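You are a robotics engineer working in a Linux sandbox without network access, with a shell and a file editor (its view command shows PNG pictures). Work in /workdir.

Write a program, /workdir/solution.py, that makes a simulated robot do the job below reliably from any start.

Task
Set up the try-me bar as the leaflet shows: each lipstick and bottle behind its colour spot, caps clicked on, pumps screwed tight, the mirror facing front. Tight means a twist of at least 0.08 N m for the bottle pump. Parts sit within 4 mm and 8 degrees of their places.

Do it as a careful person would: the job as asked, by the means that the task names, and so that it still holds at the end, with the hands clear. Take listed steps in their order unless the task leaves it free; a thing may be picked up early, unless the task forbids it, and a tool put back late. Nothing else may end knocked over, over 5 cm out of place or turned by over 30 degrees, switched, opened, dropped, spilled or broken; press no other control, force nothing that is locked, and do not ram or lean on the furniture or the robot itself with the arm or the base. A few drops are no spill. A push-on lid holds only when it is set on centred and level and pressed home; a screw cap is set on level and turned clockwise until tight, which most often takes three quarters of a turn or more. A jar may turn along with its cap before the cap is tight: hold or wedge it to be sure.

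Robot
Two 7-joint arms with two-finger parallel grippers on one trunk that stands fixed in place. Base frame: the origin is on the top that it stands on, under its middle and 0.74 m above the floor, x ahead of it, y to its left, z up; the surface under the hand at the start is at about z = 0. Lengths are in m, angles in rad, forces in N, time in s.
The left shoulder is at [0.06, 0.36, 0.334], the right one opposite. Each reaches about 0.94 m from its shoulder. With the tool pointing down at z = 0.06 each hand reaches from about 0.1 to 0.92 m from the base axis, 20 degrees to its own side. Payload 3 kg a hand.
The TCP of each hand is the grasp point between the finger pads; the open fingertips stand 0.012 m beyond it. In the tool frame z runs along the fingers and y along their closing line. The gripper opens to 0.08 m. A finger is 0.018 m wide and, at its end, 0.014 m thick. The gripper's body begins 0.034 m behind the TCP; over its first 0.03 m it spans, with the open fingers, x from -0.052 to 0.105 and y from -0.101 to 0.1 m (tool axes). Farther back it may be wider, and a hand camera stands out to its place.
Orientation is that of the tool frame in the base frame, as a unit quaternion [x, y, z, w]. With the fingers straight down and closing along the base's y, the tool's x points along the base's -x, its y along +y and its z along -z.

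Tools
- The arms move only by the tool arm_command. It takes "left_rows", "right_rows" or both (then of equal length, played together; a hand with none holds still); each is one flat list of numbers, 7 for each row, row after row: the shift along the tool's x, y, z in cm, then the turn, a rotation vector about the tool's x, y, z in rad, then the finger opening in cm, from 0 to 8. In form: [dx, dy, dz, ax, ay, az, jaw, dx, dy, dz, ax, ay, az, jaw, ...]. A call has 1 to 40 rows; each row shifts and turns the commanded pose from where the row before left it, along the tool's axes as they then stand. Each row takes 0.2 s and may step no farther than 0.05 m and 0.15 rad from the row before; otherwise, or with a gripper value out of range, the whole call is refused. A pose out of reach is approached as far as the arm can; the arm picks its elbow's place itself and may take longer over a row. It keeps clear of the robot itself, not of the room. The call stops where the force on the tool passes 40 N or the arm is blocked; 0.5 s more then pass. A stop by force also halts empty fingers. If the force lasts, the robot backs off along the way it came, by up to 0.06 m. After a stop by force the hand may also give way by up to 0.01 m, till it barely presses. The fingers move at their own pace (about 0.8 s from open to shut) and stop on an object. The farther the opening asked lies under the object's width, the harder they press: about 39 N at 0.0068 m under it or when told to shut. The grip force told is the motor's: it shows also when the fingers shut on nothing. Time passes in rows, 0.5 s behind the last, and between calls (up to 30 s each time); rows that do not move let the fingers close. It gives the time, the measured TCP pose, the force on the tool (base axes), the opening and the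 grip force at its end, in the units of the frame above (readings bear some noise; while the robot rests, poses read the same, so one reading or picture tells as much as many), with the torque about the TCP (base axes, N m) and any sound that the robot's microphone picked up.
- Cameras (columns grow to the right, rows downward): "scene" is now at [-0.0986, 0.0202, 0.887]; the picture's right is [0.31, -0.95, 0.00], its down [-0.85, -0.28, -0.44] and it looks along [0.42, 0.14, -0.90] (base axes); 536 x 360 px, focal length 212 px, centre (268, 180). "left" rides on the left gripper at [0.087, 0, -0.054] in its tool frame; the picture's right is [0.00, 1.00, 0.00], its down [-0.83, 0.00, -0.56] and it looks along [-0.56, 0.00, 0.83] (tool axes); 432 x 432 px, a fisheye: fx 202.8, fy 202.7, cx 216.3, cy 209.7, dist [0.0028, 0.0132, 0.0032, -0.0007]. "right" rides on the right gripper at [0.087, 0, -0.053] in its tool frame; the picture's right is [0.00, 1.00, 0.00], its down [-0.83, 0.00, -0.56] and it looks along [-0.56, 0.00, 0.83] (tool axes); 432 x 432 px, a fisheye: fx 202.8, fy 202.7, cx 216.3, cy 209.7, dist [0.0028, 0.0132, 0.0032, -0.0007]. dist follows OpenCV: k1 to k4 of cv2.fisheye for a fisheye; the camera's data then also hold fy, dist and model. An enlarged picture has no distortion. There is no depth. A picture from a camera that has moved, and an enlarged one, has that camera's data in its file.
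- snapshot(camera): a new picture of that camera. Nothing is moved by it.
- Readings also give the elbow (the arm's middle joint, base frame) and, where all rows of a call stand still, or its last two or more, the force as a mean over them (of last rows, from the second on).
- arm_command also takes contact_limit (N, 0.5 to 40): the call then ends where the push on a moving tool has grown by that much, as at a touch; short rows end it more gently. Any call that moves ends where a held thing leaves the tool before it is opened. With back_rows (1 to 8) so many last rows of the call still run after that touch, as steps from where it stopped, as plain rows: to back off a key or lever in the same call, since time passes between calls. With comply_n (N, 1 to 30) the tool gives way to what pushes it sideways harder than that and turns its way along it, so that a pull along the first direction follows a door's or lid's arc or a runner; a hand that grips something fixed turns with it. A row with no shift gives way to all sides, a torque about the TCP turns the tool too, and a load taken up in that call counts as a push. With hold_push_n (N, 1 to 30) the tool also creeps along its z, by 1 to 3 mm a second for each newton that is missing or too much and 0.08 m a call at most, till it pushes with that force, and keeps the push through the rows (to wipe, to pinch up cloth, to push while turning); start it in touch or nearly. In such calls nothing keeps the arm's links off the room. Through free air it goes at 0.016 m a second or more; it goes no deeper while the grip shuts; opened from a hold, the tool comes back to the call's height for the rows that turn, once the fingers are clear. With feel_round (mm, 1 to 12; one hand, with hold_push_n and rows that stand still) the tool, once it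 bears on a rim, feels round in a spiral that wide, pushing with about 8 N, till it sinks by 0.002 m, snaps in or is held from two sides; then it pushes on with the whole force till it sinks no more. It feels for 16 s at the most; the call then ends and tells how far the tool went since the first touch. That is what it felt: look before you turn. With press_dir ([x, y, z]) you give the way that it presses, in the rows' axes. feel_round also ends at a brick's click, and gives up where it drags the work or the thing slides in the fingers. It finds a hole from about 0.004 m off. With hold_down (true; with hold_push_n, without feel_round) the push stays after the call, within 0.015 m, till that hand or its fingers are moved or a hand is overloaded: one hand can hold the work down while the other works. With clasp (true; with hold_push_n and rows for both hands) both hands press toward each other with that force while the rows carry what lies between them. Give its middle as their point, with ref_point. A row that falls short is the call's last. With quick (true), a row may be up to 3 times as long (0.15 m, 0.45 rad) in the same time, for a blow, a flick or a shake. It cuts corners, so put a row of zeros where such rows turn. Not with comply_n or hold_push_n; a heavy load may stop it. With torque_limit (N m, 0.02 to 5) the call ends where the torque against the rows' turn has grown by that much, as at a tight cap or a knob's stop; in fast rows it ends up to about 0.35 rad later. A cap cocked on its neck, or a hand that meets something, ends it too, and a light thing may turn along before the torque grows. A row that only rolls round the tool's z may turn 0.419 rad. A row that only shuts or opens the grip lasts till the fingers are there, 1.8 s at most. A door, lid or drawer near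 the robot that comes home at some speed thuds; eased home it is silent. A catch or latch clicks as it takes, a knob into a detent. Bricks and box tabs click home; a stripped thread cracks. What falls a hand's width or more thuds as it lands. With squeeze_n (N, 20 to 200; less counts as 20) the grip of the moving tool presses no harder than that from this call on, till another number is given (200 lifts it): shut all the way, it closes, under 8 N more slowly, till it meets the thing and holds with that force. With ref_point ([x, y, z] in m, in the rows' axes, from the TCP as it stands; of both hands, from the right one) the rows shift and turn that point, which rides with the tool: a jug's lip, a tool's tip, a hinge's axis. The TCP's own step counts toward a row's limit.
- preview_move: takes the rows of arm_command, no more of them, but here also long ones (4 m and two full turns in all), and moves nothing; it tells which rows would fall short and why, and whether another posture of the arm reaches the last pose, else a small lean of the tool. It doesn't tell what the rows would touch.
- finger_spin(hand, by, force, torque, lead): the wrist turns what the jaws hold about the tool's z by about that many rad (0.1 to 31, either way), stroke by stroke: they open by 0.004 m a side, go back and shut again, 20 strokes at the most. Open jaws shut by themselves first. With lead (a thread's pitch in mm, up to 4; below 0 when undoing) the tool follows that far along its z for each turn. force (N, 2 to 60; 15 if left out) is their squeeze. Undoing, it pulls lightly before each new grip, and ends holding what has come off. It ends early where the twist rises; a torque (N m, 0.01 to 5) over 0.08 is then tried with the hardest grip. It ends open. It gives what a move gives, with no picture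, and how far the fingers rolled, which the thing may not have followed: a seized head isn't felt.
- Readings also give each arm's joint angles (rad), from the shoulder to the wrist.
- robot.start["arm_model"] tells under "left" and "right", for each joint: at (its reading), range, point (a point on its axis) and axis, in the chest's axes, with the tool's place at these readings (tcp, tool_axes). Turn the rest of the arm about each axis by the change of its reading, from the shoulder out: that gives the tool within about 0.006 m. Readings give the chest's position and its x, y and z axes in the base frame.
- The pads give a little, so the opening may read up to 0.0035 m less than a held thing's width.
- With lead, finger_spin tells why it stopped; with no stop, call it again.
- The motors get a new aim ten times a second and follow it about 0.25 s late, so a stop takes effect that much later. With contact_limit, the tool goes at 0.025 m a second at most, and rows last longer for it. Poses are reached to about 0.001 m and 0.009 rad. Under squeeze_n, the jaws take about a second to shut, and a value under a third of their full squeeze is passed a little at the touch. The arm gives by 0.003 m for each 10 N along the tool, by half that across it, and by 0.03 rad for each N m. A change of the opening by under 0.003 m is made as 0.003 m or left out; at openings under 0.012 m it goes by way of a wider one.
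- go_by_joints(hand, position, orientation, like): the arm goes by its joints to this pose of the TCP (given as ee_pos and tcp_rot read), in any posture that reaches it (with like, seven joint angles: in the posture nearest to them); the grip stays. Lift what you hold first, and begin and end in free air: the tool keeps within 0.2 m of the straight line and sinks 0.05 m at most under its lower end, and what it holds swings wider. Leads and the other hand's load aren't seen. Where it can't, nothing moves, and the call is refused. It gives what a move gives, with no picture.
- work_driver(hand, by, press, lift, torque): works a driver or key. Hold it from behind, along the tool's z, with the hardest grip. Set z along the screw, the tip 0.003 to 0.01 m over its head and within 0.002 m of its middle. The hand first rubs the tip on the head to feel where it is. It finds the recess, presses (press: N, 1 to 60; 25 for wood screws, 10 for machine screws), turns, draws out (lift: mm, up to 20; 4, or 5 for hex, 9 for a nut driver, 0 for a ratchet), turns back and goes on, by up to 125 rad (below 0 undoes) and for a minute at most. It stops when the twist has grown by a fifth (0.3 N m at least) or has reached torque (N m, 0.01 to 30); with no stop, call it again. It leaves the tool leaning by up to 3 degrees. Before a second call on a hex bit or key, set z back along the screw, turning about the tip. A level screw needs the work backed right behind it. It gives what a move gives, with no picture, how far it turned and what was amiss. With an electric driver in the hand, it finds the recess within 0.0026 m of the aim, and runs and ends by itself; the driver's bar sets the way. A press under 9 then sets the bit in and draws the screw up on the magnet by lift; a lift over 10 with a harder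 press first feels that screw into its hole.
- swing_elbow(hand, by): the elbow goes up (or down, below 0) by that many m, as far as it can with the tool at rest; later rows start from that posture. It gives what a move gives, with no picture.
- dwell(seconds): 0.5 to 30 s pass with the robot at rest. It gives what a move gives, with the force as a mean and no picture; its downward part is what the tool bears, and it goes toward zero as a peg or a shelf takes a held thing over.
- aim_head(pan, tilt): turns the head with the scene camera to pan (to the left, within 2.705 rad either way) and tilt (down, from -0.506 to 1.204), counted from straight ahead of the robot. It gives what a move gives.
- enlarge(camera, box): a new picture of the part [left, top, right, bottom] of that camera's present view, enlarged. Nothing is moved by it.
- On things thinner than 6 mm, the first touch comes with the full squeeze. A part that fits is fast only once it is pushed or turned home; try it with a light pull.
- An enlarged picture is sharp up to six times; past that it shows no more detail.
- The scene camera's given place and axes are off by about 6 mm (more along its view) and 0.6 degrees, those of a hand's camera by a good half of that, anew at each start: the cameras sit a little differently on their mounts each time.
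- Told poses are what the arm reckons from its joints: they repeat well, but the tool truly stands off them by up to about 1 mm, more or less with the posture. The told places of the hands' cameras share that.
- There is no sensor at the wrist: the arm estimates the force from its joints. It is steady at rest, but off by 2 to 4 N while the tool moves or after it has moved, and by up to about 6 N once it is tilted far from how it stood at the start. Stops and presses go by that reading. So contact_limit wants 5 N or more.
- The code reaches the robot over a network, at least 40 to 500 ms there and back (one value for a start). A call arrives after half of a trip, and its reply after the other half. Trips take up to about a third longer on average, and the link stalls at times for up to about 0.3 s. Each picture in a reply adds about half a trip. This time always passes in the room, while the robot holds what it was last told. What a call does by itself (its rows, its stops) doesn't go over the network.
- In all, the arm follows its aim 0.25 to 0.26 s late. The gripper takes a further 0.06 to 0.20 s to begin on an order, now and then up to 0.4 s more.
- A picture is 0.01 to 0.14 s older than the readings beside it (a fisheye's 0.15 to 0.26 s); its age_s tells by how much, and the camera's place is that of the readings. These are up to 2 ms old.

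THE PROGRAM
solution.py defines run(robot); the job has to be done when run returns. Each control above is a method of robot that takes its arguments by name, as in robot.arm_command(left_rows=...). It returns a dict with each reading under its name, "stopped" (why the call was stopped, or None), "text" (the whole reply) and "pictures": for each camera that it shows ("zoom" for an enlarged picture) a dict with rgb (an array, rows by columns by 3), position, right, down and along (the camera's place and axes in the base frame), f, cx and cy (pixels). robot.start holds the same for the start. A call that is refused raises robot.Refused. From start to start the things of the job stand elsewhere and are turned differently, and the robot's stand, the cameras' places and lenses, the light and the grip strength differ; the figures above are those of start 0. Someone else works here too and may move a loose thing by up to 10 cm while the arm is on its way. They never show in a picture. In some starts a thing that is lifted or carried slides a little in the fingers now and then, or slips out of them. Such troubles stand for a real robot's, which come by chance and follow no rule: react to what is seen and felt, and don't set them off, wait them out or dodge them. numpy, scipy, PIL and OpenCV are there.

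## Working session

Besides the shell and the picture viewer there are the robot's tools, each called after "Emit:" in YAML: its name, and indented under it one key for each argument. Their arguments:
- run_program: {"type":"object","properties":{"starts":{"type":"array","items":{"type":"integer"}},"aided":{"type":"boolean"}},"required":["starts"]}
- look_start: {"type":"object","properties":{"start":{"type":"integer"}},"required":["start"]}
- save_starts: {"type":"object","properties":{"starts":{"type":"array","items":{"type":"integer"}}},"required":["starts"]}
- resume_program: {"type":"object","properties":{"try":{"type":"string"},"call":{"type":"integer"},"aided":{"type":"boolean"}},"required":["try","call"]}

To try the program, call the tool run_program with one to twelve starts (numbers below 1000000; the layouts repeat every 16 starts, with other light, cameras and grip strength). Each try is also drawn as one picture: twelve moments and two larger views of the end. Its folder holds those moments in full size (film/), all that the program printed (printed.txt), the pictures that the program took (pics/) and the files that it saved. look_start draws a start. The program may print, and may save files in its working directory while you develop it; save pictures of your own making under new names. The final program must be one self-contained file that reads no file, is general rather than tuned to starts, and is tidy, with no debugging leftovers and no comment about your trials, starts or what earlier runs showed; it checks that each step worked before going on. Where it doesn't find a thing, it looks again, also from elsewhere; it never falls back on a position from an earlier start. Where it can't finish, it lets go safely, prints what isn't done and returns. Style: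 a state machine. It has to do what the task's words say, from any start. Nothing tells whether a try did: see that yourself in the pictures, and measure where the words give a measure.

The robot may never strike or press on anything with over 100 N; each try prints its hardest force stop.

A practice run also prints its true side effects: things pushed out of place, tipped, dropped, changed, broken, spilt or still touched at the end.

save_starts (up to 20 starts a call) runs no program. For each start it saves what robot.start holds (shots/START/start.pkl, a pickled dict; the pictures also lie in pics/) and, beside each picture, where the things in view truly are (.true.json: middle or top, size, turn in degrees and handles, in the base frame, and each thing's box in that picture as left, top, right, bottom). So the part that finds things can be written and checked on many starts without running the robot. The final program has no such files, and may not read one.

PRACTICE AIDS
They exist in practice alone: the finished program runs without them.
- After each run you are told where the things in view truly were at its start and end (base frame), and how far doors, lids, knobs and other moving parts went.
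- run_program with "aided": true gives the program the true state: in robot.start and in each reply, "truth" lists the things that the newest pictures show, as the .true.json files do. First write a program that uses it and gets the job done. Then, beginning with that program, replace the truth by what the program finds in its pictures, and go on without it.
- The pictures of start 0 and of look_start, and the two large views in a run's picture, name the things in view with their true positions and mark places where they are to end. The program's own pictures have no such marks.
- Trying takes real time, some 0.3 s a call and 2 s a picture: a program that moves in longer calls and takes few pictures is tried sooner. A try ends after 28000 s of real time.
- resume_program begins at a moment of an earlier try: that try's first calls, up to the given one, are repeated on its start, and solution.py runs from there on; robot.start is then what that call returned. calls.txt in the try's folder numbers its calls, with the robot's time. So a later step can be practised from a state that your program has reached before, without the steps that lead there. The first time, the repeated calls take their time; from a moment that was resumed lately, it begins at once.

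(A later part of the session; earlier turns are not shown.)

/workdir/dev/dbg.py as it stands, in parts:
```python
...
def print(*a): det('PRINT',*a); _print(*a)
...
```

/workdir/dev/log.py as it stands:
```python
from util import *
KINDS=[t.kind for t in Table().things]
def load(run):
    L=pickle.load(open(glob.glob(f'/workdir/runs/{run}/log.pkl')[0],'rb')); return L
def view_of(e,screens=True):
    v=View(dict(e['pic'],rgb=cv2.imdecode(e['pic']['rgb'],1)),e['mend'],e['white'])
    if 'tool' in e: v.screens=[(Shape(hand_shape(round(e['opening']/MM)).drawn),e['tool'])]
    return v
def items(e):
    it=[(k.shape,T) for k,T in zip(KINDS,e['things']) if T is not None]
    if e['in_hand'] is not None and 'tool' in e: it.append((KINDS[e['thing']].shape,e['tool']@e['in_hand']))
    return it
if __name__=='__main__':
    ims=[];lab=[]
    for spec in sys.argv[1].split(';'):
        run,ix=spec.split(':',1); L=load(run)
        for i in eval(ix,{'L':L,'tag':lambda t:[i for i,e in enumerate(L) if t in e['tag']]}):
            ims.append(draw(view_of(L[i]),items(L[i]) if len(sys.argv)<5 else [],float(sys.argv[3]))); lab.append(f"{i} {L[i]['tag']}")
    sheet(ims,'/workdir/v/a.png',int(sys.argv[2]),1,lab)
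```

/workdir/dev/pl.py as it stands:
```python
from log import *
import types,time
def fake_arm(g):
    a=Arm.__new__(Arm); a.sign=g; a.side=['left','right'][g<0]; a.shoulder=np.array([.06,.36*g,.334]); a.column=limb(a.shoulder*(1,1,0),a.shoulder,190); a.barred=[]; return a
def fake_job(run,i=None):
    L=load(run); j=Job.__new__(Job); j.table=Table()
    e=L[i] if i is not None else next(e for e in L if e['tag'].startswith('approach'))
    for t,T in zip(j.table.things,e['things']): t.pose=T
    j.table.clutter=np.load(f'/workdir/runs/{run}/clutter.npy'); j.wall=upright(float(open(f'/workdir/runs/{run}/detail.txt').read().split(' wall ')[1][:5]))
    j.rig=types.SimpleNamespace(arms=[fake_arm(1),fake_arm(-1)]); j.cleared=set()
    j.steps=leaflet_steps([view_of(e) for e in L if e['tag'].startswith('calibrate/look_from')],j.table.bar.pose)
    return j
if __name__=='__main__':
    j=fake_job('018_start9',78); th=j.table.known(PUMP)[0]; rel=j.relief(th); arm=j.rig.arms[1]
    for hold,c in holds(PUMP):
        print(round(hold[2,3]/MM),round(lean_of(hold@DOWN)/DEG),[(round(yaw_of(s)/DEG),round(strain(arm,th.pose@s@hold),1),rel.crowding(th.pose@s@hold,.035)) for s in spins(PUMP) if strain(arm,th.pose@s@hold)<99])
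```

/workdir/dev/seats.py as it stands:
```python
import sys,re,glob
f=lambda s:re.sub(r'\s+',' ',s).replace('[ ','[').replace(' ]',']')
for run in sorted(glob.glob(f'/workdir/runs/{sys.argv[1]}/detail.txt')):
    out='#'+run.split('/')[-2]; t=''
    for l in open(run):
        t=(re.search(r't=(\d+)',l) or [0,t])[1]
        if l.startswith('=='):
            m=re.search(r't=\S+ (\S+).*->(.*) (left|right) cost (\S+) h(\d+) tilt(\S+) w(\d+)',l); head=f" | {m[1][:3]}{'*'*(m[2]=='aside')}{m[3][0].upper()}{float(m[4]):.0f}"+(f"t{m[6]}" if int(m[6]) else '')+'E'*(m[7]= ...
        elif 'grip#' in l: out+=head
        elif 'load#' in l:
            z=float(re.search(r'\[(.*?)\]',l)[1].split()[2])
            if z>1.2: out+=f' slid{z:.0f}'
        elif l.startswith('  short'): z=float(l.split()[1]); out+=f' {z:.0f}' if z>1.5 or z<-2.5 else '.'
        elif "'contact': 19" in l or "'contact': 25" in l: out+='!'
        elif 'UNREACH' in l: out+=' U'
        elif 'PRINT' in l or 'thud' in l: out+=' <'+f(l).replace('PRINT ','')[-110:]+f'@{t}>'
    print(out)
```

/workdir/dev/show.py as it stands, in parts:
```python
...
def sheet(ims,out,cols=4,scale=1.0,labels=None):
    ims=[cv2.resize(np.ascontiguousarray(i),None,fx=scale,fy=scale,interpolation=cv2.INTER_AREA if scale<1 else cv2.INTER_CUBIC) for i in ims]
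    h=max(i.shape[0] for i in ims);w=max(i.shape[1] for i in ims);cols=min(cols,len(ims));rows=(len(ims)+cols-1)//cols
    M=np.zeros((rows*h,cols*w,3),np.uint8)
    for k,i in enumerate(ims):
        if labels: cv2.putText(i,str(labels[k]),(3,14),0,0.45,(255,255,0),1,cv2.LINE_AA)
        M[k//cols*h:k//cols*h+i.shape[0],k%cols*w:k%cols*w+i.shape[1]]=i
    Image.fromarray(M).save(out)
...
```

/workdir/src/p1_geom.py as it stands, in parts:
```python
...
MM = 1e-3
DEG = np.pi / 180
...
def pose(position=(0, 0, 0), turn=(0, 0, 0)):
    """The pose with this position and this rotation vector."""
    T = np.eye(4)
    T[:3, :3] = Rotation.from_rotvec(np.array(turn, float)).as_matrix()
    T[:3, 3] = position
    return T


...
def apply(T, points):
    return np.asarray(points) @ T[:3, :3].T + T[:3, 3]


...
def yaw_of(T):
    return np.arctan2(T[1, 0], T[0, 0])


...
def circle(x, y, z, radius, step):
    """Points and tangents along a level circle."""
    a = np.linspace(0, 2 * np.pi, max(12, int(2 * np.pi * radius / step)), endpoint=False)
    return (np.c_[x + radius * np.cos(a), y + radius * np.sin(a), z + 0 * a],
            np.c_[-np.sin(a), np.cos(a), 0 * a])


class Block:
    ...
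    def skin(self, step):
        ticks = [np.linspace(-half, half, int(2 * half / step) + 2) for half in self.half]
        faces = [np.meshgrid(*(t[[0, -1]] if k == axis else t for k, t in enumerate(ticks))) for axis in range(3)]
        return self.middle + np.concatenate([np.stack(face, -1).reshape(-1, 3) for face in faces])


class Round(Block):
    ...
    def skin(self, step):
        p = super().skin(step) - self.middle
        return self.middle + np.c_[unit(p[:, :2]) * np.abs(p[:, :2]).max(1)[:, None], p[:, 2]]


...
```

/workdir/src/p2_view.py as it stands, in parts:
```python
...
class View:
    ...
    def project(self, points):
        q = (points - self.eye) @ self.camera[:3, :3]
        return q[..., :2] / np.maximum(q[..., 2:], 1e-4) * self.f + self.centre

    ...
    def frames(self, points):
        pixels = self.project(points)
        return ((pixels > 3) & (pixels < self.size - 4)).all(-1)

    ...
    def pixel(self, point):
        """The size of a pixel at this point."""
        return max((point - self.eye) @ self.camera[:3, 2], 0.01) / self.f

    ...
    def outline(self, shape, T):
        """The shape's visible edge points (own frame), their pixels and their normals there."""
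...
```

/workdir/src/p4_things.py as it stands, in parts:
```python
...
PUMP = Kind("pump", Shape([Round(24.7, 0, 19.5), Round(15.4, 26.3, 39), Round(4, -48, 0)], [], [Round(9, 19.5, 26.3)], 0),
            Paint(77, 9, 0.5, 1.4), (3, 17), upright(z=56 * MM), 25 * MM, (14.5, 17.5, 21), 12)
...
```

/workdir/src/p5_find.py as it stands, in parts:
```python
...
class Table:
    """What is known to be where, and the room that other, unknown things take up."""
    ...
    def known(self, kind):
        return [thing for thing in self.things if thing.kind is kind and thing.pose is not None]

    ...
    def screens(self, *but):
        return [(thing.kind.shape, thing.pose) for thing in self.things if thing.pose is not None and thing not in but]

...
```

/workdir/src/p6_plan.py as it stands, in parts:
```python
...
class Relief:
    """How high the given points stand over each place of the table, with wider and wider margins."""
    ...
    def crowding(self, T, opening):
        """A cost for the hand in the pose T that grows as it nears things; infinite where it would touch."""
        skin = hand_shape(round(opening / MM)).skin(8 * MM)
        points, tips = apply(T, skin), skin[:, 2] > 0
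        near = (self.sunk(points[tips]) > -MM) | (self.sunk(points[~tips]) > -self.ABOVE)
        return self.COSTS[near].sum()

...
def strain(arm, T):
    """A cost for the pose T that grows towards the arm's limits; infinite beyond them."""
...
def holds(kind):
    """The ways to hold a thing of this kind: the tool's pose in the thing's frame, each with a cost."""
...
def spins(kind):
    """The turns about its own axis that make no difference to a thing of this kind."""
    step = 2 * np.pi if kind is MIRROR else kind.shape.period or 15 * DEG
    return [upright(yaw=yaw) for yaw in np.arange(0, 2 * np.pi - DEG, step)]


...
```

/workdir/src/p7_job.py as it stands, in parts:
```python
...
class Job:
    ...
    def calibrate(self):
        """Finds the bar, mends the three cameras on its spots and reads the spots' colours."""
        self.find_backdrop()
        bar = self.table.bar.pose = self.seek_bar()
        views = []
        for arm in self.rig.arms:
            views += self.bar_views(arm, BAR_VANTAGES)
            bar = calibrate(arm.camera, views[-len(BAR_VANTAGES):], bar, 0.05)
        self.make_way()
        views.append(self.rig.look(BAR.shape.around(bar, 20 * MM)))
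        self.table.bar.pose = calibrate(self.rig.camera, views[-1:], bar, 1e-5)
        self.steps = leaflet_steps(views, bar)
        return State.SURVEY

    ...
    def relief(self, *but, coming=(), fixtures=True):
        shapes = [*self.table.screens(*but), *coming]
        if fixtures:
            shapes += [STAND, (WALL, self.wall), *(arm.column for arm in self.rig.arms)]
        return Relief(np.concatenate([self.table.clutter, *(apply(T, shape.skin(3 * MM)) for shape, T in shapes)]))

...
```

```bash
cd /workdir; python3 dev/seats.py "021*"; cat dev/util.py; ls runs/021_start0
```

```text
#021_start0 | pecR10t36. | bufL32t24. U U U U | pumL9 5. | pumL9. <choose: the pump is not in sight, or not in reach @623> <choose: the pump is not in sight, or not in reach @702> <choose: the pump is not in sight, or not in reach @791> | swaR4. | mirL2 19. | petL2. | pluR8 12 13 12. | rubL12t-12. | corR17t-12. | capL7 2 | capL7. | capR8 15. | capL8. <Not done: pump of the pecan bottle @1545>
#021_start10 | pecR1. | bufR16t24. | pumR8. | pumL9 5 5. | swaR1. | mirL3. | petR6t-12. U U | pluL19t48. | corL21t12. <choose: the ruby lipstick is not in sight, or not in reach @913> | rubL12t-12. | capL7. | capR7. | capR8 15. | capL10t12. <The try-me bar is set up. @1234>
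#021_start11 | pecR1. | bufL4. | pumL9. U U U U | pumL15t-12 5. | swaR0. | mirL13t24E. | petL2. | pluR8. | rubL8t12. | corR11t-12. | capL8 15. | capR8. | capR10t12. | capL10. <The try-me bar is set up. @1382>
#021_start12 | pecR0. | bufR3. | pumL9. | pumL9. | swaR1 17. | mirL2. | pluR4. | corR8t-12. | petL12. | rubL19t12. | capL7. | capL7. | capR8. | capR10t12. <The try-me bar is set up. @1158>
#021_start13 | pecL1. | bufL14t12. | pumL8. | pumL9 5 5. | swaR0. | mirL12t12E slid3 -3 | petL1. | rubR11t-12. U U | corR13t-12 slid2. U U | pluL20t36. | capR8. U U | capR9 slid4. | capL11. U U U U U U U U | capR14t12. <The try-me bar is set up. @1427>
#021_start14 | pecR8t12. | bufR14t12 slid3. | pumL9. | pumL17t24 4. | swaL5t12. | mirL2. | rubL7t-12 13. | petR10. | corR11t-12. | plu*L17. | pluL18t48. | capR8. | capR8. | capL10 15 2! | capR8. <The try-me bar is set up. @1316>
#021_start15 | bufR2. | pecR11 19. | pumL8. | pumL9. | swaR0. U U U U | mirL13t24E. | pluR3. | rubL5t-12. | petL10. | corR13t-12. | capL11.! | capR8. | capL18t48. | capR20t48. <The try-me bar is set up. @1423>
#021_start3 | pecR1. | bufR14t24. | pumL8. | pumL9. | swaR0. | mirL2. U U U U U U | petR9. | rubR12t-12. | corR12t-12. | pluL17t36. | capR7. | capL8. | capR8. | capR10. <The try-me bar is set up. @1324>
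#021_start5 | pet*L17. | pecL9t12. | bufR11t24. | pumL9. | pumL10. | swaR0 <carry: the right hand has lost what it held @799> <choose: the swab pot is not in sight, or not in reach @886> <choose: the swab pot is not in sight, or not in reach @966> <choose: the swab pot is not in sight, or not in reach @1045> | mirL2 <carry: the left hand has lost what it held @1161> | mirL6t24. | petL1. | pluL8t24 2 U U | rubR16t24. U U | cor*L24t36. | corL10t-12 13. | capR8.! | capR10. | capR10. | capR11. <Not done: swab pot @1774>
#021_start6 | pecR2. | bufL9 <carry: the left hand has lost what it held @262> <reach: the buff bottle is not where it should be @332> <choose: the buff bottle is not in sight, or not in reach @434> <choose: the buff bottle is not in sight, or not in reach @509> <choose: the buff bottle is not in sight, or not in reach @586> | pumR8 7 7 7 7 7 7 7 8 7 2 | swaR0. | mirL2. | rubL0. | petL6t-12. | corR11t-12 <row 11 (right hand): the held thing left the tool; the commanded pose is now the measured one ['heard: thud'] @1161> <carry: the right hand has lost what it held @1161> | pluR10. | corL13t12. | capL7. <reach: the cap is not where it should be @1396> | capL8. | capR8. | capR9. <Not done: buff bottle, pump of the buff bottle @1650>
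#021_start7 | pecR1. | bufR10. | pumL10 6 6 6 6 2 U U U U U U U U U U | pumR16t36. | swaR6t-12. | mirL3. | pluR4 <carry: the right hand has lost what it held @923> | rubL6t-12. | petL8. | corL13t12. <choose: the plum lipstick is not in sight, or not in reach @1144> <choose: the plum lipstick is not in sight, or not in reach @1217> <choose: the plum lipstick is not in sight, or not in reach @1297> | capL6. | capR7 15. | capL8. <Not done: plum lipstick, cap of the plum lipstick @1555>
#021_start9 | pecR3t12. | bufR16t24. U U | pumL9. U U U U U U U U | pumL12 5. | swaR0. | mirL3. | petR3. | pluL7. | corR11t-12. | rubL25. | capL7. | capR8. | capL8. | capR21t48. <The try-me bar is set up. @1241>
import os; os.environ["OMP_NUM_THREADS"]=os.environ["OPENBLAS_NUM_THREADS"]="1"
import pickle,sys,glob,numpy as np,cv2
sys.path.insert(0,'/workdir/dev'); from show import sheet
np.set_printoptions(precision=2,suppress=True,linewidth=160)
for _f in sorted(glob.glob('/workdir/src/p*.py')): exec(compile(open(_f).read(),_f,'exec'))
def draw(v,items,s=1):
    im=cv2.resize(np.uint8(v.rgb.clip(0,255)),None,fx=s,fy=s,interpolation=cv2.INTER_CUBIC)
    for sh,T in items:
        for u in v.outline(sh,T)[1]: cv2.circle(im,tuple(np.int32(((u+.5)*s-.5)*16)),10,(0,255,0),-1,cv2.LINE_AA,4)
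    return im[::-1,::-1] if v.size[0]==432 else im
calls.txt
clutter.npy
detail.txt
film
film.png
log.pkl
pics
printed.txt
solution.py
```

```bash
cd /workdir; grep -n "pump->" runs/021_start0/detail.txt; awk '/pump->pump of the pecan/{f=1} f{print; n++} n>45{exit}' runs/021_start0/detail.txt | cut -c1-260
```

```text
27:== t=337.8 pump->pump of the buff bottle left cost 9.2 h14 tilt-0 w25 at [ 224. -205.] cpu 1.9
32:== t=350.0 pump->pump of the buff bottle left cost 9.2 h14 tilt-0 w25 at [ 224. -205.] cpu 1.7
37:== t=350.0 pump->pump of the buff bottle left cost 9.2 h14 tilt-0 w25 at [ 224. -205.] cpu 1.7
54:== t=407.5 pump->pump of the buff bottle left cost 6.1 h14 tilt-0 w25 at [418. 145.] cpu 0.1
73:== t=565.7 pump->pump of the pecan bottle left cost 9.4 h14 tilt-0 w25 at [ 184. -155.] cpu 0.9
== t=565.7 pump->pump of the pecan bottle left cost 9.4 h14 tilt-0 w25 at [ 184. -155.] cpu 0.9
  close#47 reach share 0.79 [ 0.4 -0.4  0. ][ 0.  0. -0.]
    t=592.1 l {'contact': 6} p=[ 184.6 -154.7   69.3] F=[1.1, -0.9, -1.3] o=34.8/0.0  
    t=595.9 l {'squeeze': 200} p=[ 184.8 -154.7   70.4] F=[0.1, -1.2, -1.8] o=24.7/39.1  
  grip#48 [-0.2 -0.6 -0.1][-0.  0. -0.]
      true-nominal (cam,y,up) [-0.5 -0.1  0.8] tilt 0 nominal tilt 0.3
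  load#49 [1.1 0.9 0. ][ 0. -0. -0.]
  bar#50 share 0.90 [ 0.1 -0.6 -0. ][0.  0.  0.3]
    t=613.9 l {'contact': 6} p=[413.   78.1 101.2] F=[-1.0, 0.1, -1.4] o=24.7/39.5  
    t=622.0 l {'contact': 6} p=[412.7  78.4  92.7] F=[-1.2, 0.1, -0.4] o=24.7/39.0 TOUCH 
  short 0.3
    t=623.5 l {'squeeze': 200} p=[412.7  78.4  92.6] F=[-0.7, 0.0, -0.8] o=34.6/0.0  
  seen#51 pump 0.48
  seen#51 pump 0.81
PRINT choose: the pump is not in sight, or not in reach
    joints [ 0.4 -0.5 -0.9  2.  -0.4  1.4  0.3]
  seen#64 bar 0.88
  seen#64 pump 0.62
  seen#64 pump 0.63
  seen#64 pump 0.66
  seen#64 pump 0.47
  seen#64 pecan bottle 0.64
  seen#64 buff bottle 0.60
survey t=702.4 wall 0.736 bar[368  36] lea[492 126] pec[412  79] buf[417 145] rub[452 270] cor[333 216] pet[385 259] plu[251 235] pum[ 203 -180] pum[412  79] pum[417 145] mir[411 469] mir[411 469] swa[ 609 -155] cap[248 -28] cap[213  54] cap[185 -30] cap[246 1
PRINT choose: the pump is not in sight, or not in reach
  seen#77 bar 0.89
  seen#77 pump 0.50
  seen#77 pump 0.56
  seen#77 pump 0.62
  seen#77 pump 0.44
  seen#77 pecan bottle 0.66
  seen#77 buff bottle 0.62
survey t=791.7 wall 0.736 bar[368  36] lea[492 126] pec[412  79] buf[417 145] rub[452 270] cor[333 216] pet[385 259] plu[251 235] pum[ 203 -180] pum[412  79] pum[417 145] mir[411 469] mir[411 469] swa[ 609 -155] cap[248 -28] cap[213  54] cap[185 -30] cap[246 1
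PRINT choose: the pump is not in sight, or not in reach
  seen#89 bar 0.91
  seen#89 pump 0.46
  seen#89 pump 0.56
  seen#89 pump 0.63
  seen#89 pump 0.48
  seen#89 pecan bottle 0.62
  seen#89 buff bottle 0.62
survey t=878.2 wall 0.736 bar[368  36] lea[492 126] pec[412  79] buf[417 145] rub[452 270] cor[333 216] pet[385 259] plu[251 235] pum[ 203 -180] pum[412  79] pum[417 145] mir[411 469] mir[411 469] swa[ 609 -155] cap[248 -28] cap[213  54] cap[185 -30] cap[246 1
== t=878.2 swab pot->swab pot right cost 3.6 h51 tilt-0 w36 at [ 610. -156.] cpu 0.8
  close#91 reach share 0.91 [ 0.8  2.9 -0. ][-0.  0.  0.]
  close#92 reach share 0.90 [ 0.3 -0.1  0. ][-0. -0.  0.]
    t=911.8 r {'contact': 6} p=[ 606.6 -156.5   50.4] F=[1.4, 1.1, 0.3] o=46.0/0.0  
```

```bash
cd /workdir/dev; sed -i 's/a.barred=\[\]/a.doubts=[]/' pl.py; cat > f1.py <<'E'
from pl import *
j=fake_job('021_start0',52); 
th=[t for t in j.table.known(PUMP) if abs(t.pose[1,3]-.079)<.01][0]; rel=j.relief(th)
hold,_=holds(PUMP)[0]
for arm in j.rig.arms:
    print(arm.side,[(round(yaw_of(s)/DEG),round(strain(arm,th.pose@s@hold),1),rel.crowding(th.pose@s@hold,.035)) for s in spins(PUMP)])
print(len(j.table.clutter), yaw_of(j.table.bar.pose)/DEG, yaw_of(j.table.leaflet.pose)/DEG)
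E
python3 f1.py; python3 log.py "021_start0:[51,64]" 2 1
```

```text
Traceback (most recent call last):
  File "/workdir/dev/f1.py", line 2, in <module>
    j=fake_job('021_start0',52);
  File "/workdir/dev/pl.py", line 11, in fake_job
    j.steps=leaflet_steps([view_of(e) for e in L if e['tag'].startswith('calibrate/look_from')],j.table.bar.pose)
            ~~~~~~~~~~~~~^^^^^^^^^^^^^^^^^^^^^^^^^^^^^^^^^^^^^^^^^^^^^^^^^^^^^^^^^^^^^^^^^^^^^^^^^^^^^^^^^^^^^^^^
  File "/workdir/src/p6_plan.py", line 39, in leaflet_steps
    bottles = [pocket(kind, x, 40, 10) for kind, x in zip(spot_order(views, bar, BOTTLES, SPOT_PLACES[4:]), BOTTLE_COLUMNS)]
                                                          ~~~~~~~~~~^^^^^^^^^^^^^^^^^^^^^^^^^^^^^^^^^^^^^^
  File "/workdir/src/p5_find.py", line 87, in spot_order
    return [kinds[k] for k in linear_sum_assignment(np.log(np.transpose(matches) + 1e-9), maximize=True)[1]]
                              ~~~~~~~~~~~~~~~~~~~~~^^^^^^^^^^^^^^^^^^^^^^^^^^^^^^^^^^^^^^^^^^^^^^^^^^^^^
ValueError: expected a matrix (2-D array), got a 1 array
```

View /workdir/v/a.png

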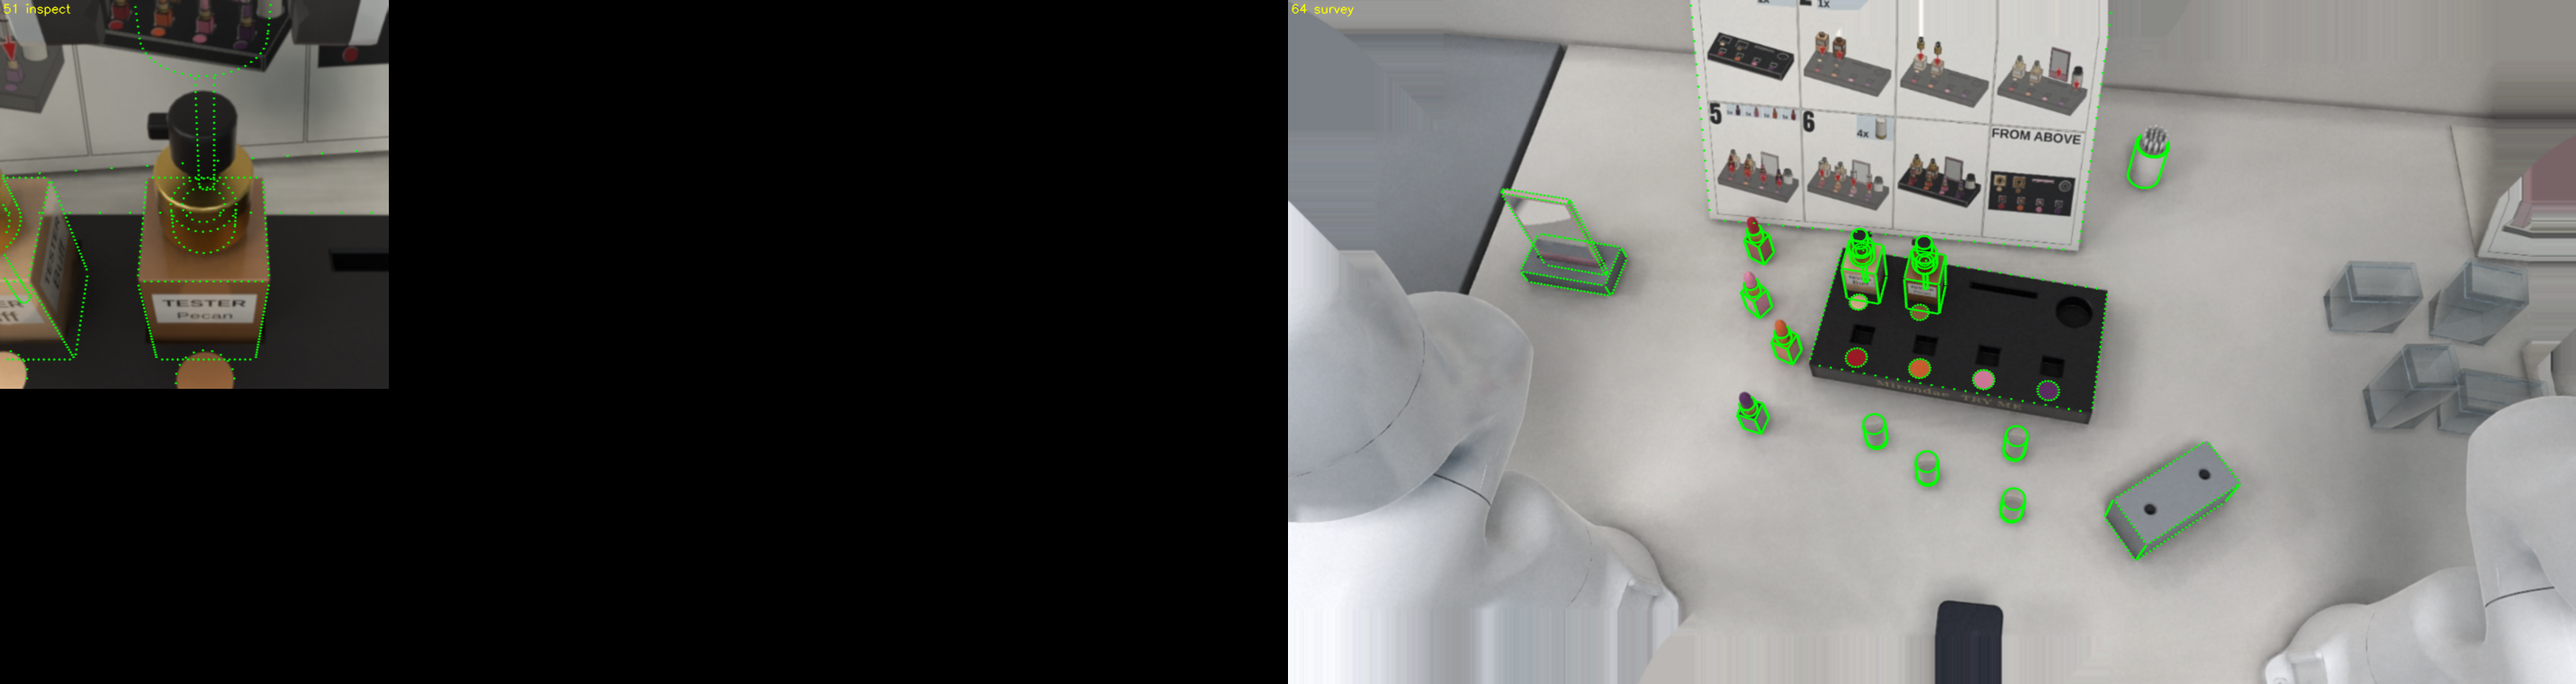

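```bash
cd /workdir/dev; sed -i "s#calibrate/look_from#calibrate/bar_views#" pl.py; python3 f1.py | sed 's/np.float64//g'
```

```text
left [(0, (0.1), (inf)), (15, (0.1), (inf)), (30, (0.1), (inf)), (45, (0.1), (6.0)), (60, (0.1), (6.0)), (75, (0.1), (6.0)), (90, (0.1), (6.0)), (105, (0.1), (6.0)), (120, (0.1), (24.0)), (135, (0.2), (inf)), (150, (0.6), (inf)), (165, inf, (inf)), (180, inf, (inf)), (-165, inf, (inf)), (-150, inf, (inf)), (-135, (1.0), (6.0)), (-120, (0.4), (6.0)), (-105, (0.1), (6.0)), (-90, (0.1), (6.0)), (-75, (0.1), (6.0)), (-60, (0.1), (24.0)), (-45, (0.1), (inf)), (-30, (0.1), (inf)), (-15, (0.1), (inf))]
right [(0, inf, (inf)), (15, inf, (inf)), (30, inf, (inf)), (45, (1.0), (6.0)), (60, (0.4), (6.0)), (75, (0.3), (6.0)), (90, (0.3), (6.0)), (105, (0.3), (6.0)), (120, (0.3), (24.0)), (135, (0.3), (inf)), (150, (0.3), (inf)), (165, (0.3), (inf)), (180, (0.3), (inf)), (-165, (0.3), (inf)), (-150, (0.3), (inf)), (-135, (0.3), (6.0)), (-120, (0.3), (6.0)), (-105, (0.3), (6.0)), (-90, (0.3), (6.0)), (-75, (0.3), (6.0)), (-60, (0.3), (24.0)), (-45, (0.3), (inf)), (-30, (0.6), (inf)), (-15, inf, (inf))]
9771 -94.71510132079464 -89.60856062482641
```

```bash
cd /workdir/dev; cat >> f1.py <<'E'
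im=rel.layers[...,0]; im=cv2.applyColorMap(np.uint8((im/0.2).clip(0,1)*255),cv2.COLORMAP_TURBO)[::-1,::-1]; cv2.imwrite('/workdir/v/a.png',cv2.resize(im,None,fx=1.5,fy=1.5,interpolation=0))
E
python3 f1.py >/dev/null
```

```text
(no output)
```

View /workdir/v/a.png

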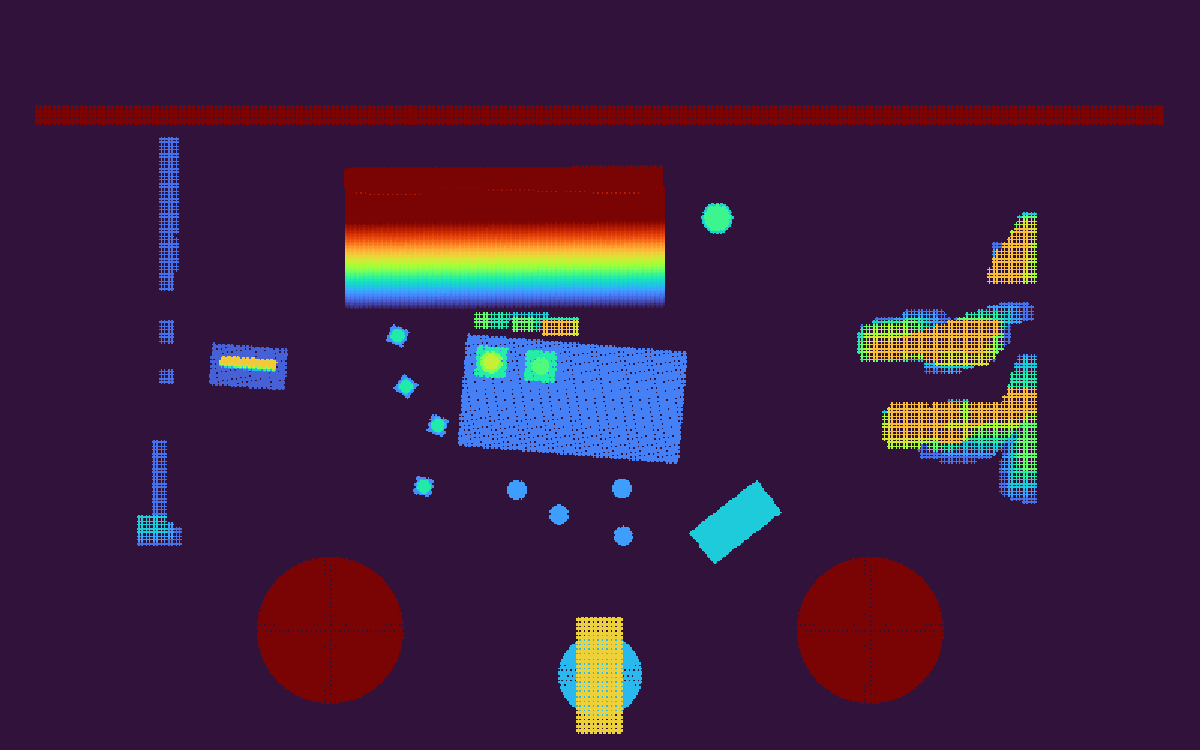

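```bash
cd /workdir/dev; cat > f2.py <<'E'
from pl import *
ims=[];lab=[]
for run in sorted(glob.glob('/workdir/runs/021*'))+['018_start1','018_start8','016_start2','016_start4']:
    run=run.split('/')[-1]
    try:
        L=load(run); t=Table(); e=next(e for e in L if e['tag'].startswith('approach'))
        for th,T in zip(t.things,e['things']): th.pose=T
        c=np.load(f'/workdir/runs/{run}/clutter.npy')
    except Exception as x: print(run,x); continue
    a=Relief(np.concatenate([apply(T,s.skin(3*MM)) for s,T in t.screens()])).layers[...,0]
    b=Relief(c).layers[...,1]
    im=cv2.applyColorMap(np.uint8((b/0.15).clip(0,1)*255),cv2.COLORMAP_TURBO)[...,::-1].copy(); im[a>0]=200
    ims.append(im[70:430,90:720][::-1,::-1].copy()); lab.append(run)
sheet(ims,'/workdir/v/a.png',4,.75,lab)
E
python3 f2.py; cat show.py
```

```text
import sys,pickle,numpy as np,cv2
from PIL import Image
def sheet(ims,out,cols=4,scale=1.0,labels=None):
    ims=[cv2.resize(np.ascontiguousarray(i),None,fx=scale,fy=scale,interpolation=cv2.INTER_AREA if scale<1 else cv2.INTER_CUBIC) for i in ims]
    h=max(i.shape[0] for i in ims);w=max(i.shape[1] for i in ims);cols=min(cols,len(ims));rows=(len(ims)+cols-1)//cols
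    M=np.zeros((rows*h,cols*w,3),np.uint8)
    for k,i in enumerate(ims):
        if labels: cv2.putText(i,str(labels[k]),(3,14),0,0.45,(255,255,0),1,cv2.LINE_AA)
        M[k//cols*h:k//cols*h+i.shape[0],k%cols*w:k%cols*w+i.shape[1]]=i
    Image.fromarray(M).save(out)
if __name__=='__main__':
    L=pickle.load(open(sys.argv[1],'rb'))
    idx=eval(sys.argv[2],{'L':L,'tag':lambda t:[i for i,e in enumerate(L) if t in e['tag']]})
    sheet([L[i]['pic']['rgb'][::-1,::-1] for i in idx],'v/a.png',int(sys.argv[3]),float(sys.argv[4]),[f"{i} {L[i]['tag']}" for i in idx])
```

View /workdir/v/a.png

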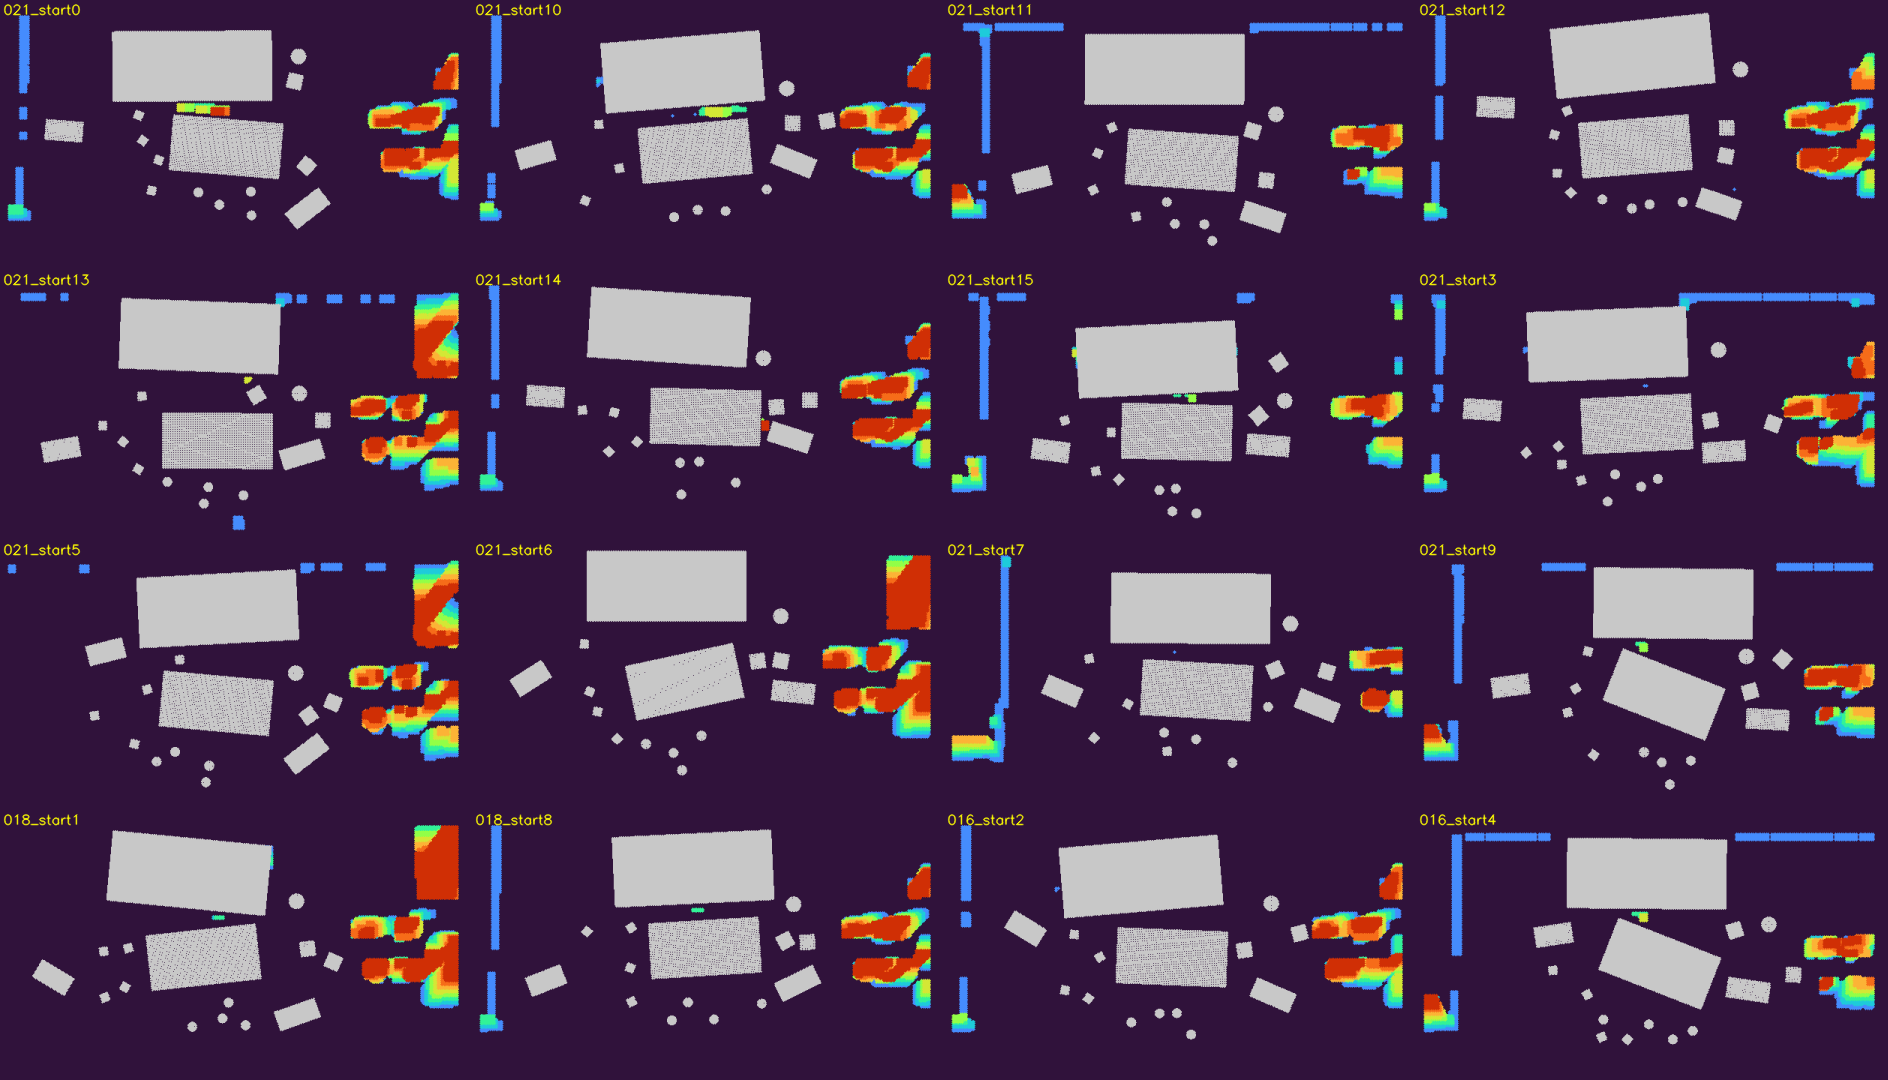

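```bash
cd /workdir; for f in runs/0{15,16,17,18,19,20,21}*/detail.txt; do grep -H -B3 -A2 "left the tool\|lost what" $f | grep -v "true-nominal" | cut -c6-230; done | head -90; cat runs/021_start5/calls.txt | sed -n 1,3p
```

```text
018_start5/detail.txt-    t=1415.4 r {'contact': 6} p=[291.7 -33.3 115.9] F=[-2.2, -1.9, 2.9] o=20.7/33.4 TOUCH 
018_start5/detail.txt-    t=1418.5 r {'contact': 9} p=[290.9 -33.  100.4] F=[-1.9, -2.6, 4.0] o=20.7/33.2 TOUCH 
018_start5/detail.txt-PRINT seat: the cap does not go down into its place
018_start5/detail.txt:    t=1424.6 r {} p=[177.2  65.7 135.7] F=[-0.5, -2.3, 1.2] o=0.0/24.5 stopped in row 21 (right hand): the held thing left the tool; the commanded pose is now the measured one ['heard: thud']
018_start5/detail.txt:PRINT carry: the right arm did not get there (stopped in row 21 (right hand): the held thing left the tool; the commanded pose is now the measured one)
018_start5/detail.txt-survey t=1518.1 wall 0.685 bar[324  63] lea[484  54] pec[367 105] buf[374 171] rub[307 164] cor[299  99] pet[441 160] plu[287 -31] pum[ 190 -176] pum[374 172] pum[368 106] mir[370  26] mir[462 357] swa[3
018_start5/detail.txt-== t=1534.1 cap->cap of the plum lipstick right cost 6.5 h32 tilt0 at [169. 222.] cpu 3.4
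021_start5/detail.txt-    t=790.6 r {'contact': 6} p=[ 404.6 -149.4   50.1] F=[-0.6, -2.2, 3.4] o=45.6/0.1  
021_start5/detail.txt-    t=797.0 r {'squeeze': 25} p=[ 404.3 -149.2   50.9] F=[-1.6, -0.1, 0.7] o=35.5/22.1  
021_start5/detail.txt-  grip#63 [-0.4  0.  -0.1][-0. -0. -0.]
021_start5/detail.txt:    t=799.5 r {} p=[ 379.9 -103.2  115.1] F=[1.1, -3.1, -0.1] o=9.4/0.0 stopped in row 5 (right hand): the held thing left the tool; the commanded pose is now the measured one 
021_start5/detail.txt:PRINT carry: the right hand has lost what it held
021_start5/detail.txt-    t=800.6 r {'squeeze': 25} p=[ 379.9 -103.1  115.1] F=[1.1, -2.9, -0.2] o=0.0/25.9  
021_start5/detail.txt-  seen#76 bar 0.89

021_start5/detail.txt-    t=1159.8 l {'squeeze': 200} p=[467.3 359.6 113.5] F=[2.1, -2.2, 0.8] o=5.9/32.9  
021_start5/detail.txt-  MOVED swab pot [ 0.41 -0.2   0.02] tilt 90 from [array([ 0.4 , -0.15,  0.04])] seen at grip 117
021_start5/detail.txt-  grip#117 [ 0.1  0.1 -0.4][-0.  0.  0.]
021_start5/detail.txt:    t=1161.9 l {} p=[467.4 359.8 239.3] F=[2.1, -1.5, 0.8] o=0.0/25.5 stopped in row 5 (left hand): the held thing left the tool; the commanded pose is now the measured one 
021_start5/detail.txt:PRINT carry: the left hand has lost what it held
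021_start5/detail.txt-    t=1163.0 l {'squeeze': 200} p=[467.6 359.7 239.5] F=[2.2, -1.6, 0.8] o=0.0/25.1  
021_start5/detail.txt-  seen#130 bar 0.94
021_start6/detail.txt-    t=255.7 l {'contact': 6} p=[ 437.6 -183.9   52.3] F=[0.6, 0.9, 0.4] o=46.0/0.0  
021_start6/detail.txt-    t=260.5 l {'squeeze': 200} p=[ 437.5 -184.1   54.8] F=[-0.1, -0.8, 2.4] o=35.7/43.0  
021_start6/detail.txt-  grip#33 [-0.4  0.5  0.8][-0. -0. -0.]
021_start6/detail.txt:    t=262.3 l {} p=[ 436.9 -178.6  157.1] F=[0.1, 1.2, 1.0] o=0.0/33.2 stopped in row 5 (left hand): the held thing left the tool; the commanded pose is now the measured one 
021_start6/detail.txt:PRINT carry: the left hand has lost what it held
021_start6/detail.txt-    t=263.3 l {'squeeze': 200} p=[ 437.  -178.8  157.3] F=[-0.1, 1.6, 1.2] o=0.0/33.8  
021_start6/detail.txt-  seen#46 bar 0.83

021_start6/detail.txt-    t=1152.9 r {'contact': 6} p=[303.1 304.6  41.4] F=[1.1, 0.9, -1.1] o=29.4/0.0  
021_start6/detail.txt-    t=1158.5 r {'squeeze': 200} p=[303.  304.9  41.1] F=[1.9, 1.6, -1.0] o=19.1/42.7  
021_start6/detail.txt-  grip#136 [-0.8 -0.   0.3][-0. -0.  0.]
021_start6/detail.txt:    t=1161.5 r {} p=[316.1 241.4 148.1] F=[1.7, 1.6, -1.3] o=0.0/29.8 stopped in row 11 (right hand): the held thing left the tool; the commanded pose is now the measured one ['heard: thud']
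021_start6/detail.txt:PRINT carry: the right hand has lost what it held
021_start6/detail.txt-    t=1162.5 r {'squeeze': 200} p=[316.1 241.3 148.1] F=[1.9, 1.5, -1.0] o=0.0/29.8  
021_start6/detail.txt-  seen#149 bar 0.88
021_start7/detail.txt-    t=915.0 r {'contact': 6} p=[233.8 239.1  40.5] F=[-1.1, -1.9, 0.7] o=29.1/0.1  
021_start7/detail.txt-    t=921.1 r {'squeeze': 200} p=[233.9 239.1  41.4] F=[-1.0, -0.3, -0.6] o=19.0/44.1  
021_start7/detail.txt-  grip#70 [-0.8  0.5  0.4][-0. -0.  0.]
021_start7/detail.txt:    t=923.9 r {} p=[253.1 162.9 120. ] F=[-0.5, -0.5, -0.4] o=0.0/32.5 stopped in row 8 (right hand): the held thing left the tool; the commanded pose is now the measured one 
021_start7/detail.txt:PRINT carry: the right hand has lost what it held
021_start7/detail.txt-    t=925.0 r {'squeeze': 200} p=[252.8 163.  119.8] F=[-0.5, -1.0, 0.3] o=0.0/32.5  
021_start7/detail.txt-  seen#83 bar 0.87
1 1.2 s aim_head
2 1.4 s snapshot
3 1.7 s snapshotgrep: runs/019*/detail.txt: No such file or directory
grep: runs/020*/detail.txt: No such file or directory
```

```bash
cd /workdir/dev; cat > crop.py <<'E'
from log import *
def survey_ids(L):
    out=[];cur=[]
    for i,e in enumerate(L):
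        if e['tag'].startswith('survey'):
            if 'find_backdrop' not in e['tag']: cur.append(i)
            if e['tag']=='survey': out.append(cur); cur=[]
    return out
def crops(views,p,half=.06,size=220,items=()):
    ims=[]
    for v in views:
        if v.frames(np.array(p)):
            c=v.project(np.array(p)); s=size/(2*half/v.pixel(np.array(p)))
            im=cv2.warpAffine(np.uint8(v.rgb.clip(0,255)),np.array([[s,0,size/2-s*c[0]],[0,s,size/2-s*c[1]]]),(size,size),flags=cv2.INTER_CUBIC)
            for sh,T in items:
                for u in v.outline(sh,T)[1]: cv2.circle(im,tuple(np.int32(((u-c)*s+size/2)*16)),9,(0,255,0),-1,cv2.LINE_AA,4)
            cv2.putText(im,f'{v.pixel(np.array(p))/MM:.2f}',(3,size-4),0,.4,(255,255,0))
            ims.append((v.pixel(np.array(p)),im))
    return [i for _,i in sorted(ims,key=lambda a:a[0])]
if __name__=='__main__':
    ims=[]
    for run,k,p in (('021_start5',1,(.411,-.203,.018)),('021_start6',1,(.527,-.165,.018)),('021_start7',1,(.278,.234,.01)),('018_start5',-1,(.18,.07,.01))):
        L=load(run); ids=survey_ids(L); print(run,[(i[0],i[-1]) for i in ids])
        c=crops([view_of(L[i]) for i in ids[k]],p)[:7]; ims+=c+[c[0]*0]*(7-len(c))
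    sheet(ims,'/workdir/v/a.png',7)
E
python3 crop.py
```

```text
021_start5 [(13, 24), (64, 76), (77, 89), (90, 101), (102, 114), (118, 130)]
021_start6 [(13, 24), (34, 46), (49, 61), (62, 73), (74, 86), (87, 99), (137, 149), (170, 182)]
021_start7 [(13, 24), (71, 83), (102, 114), (115, 126), (127, 139)]
018_start5 [(13, 24), (113, 125), (126, 138), (139, 150), (166, 178)]
```

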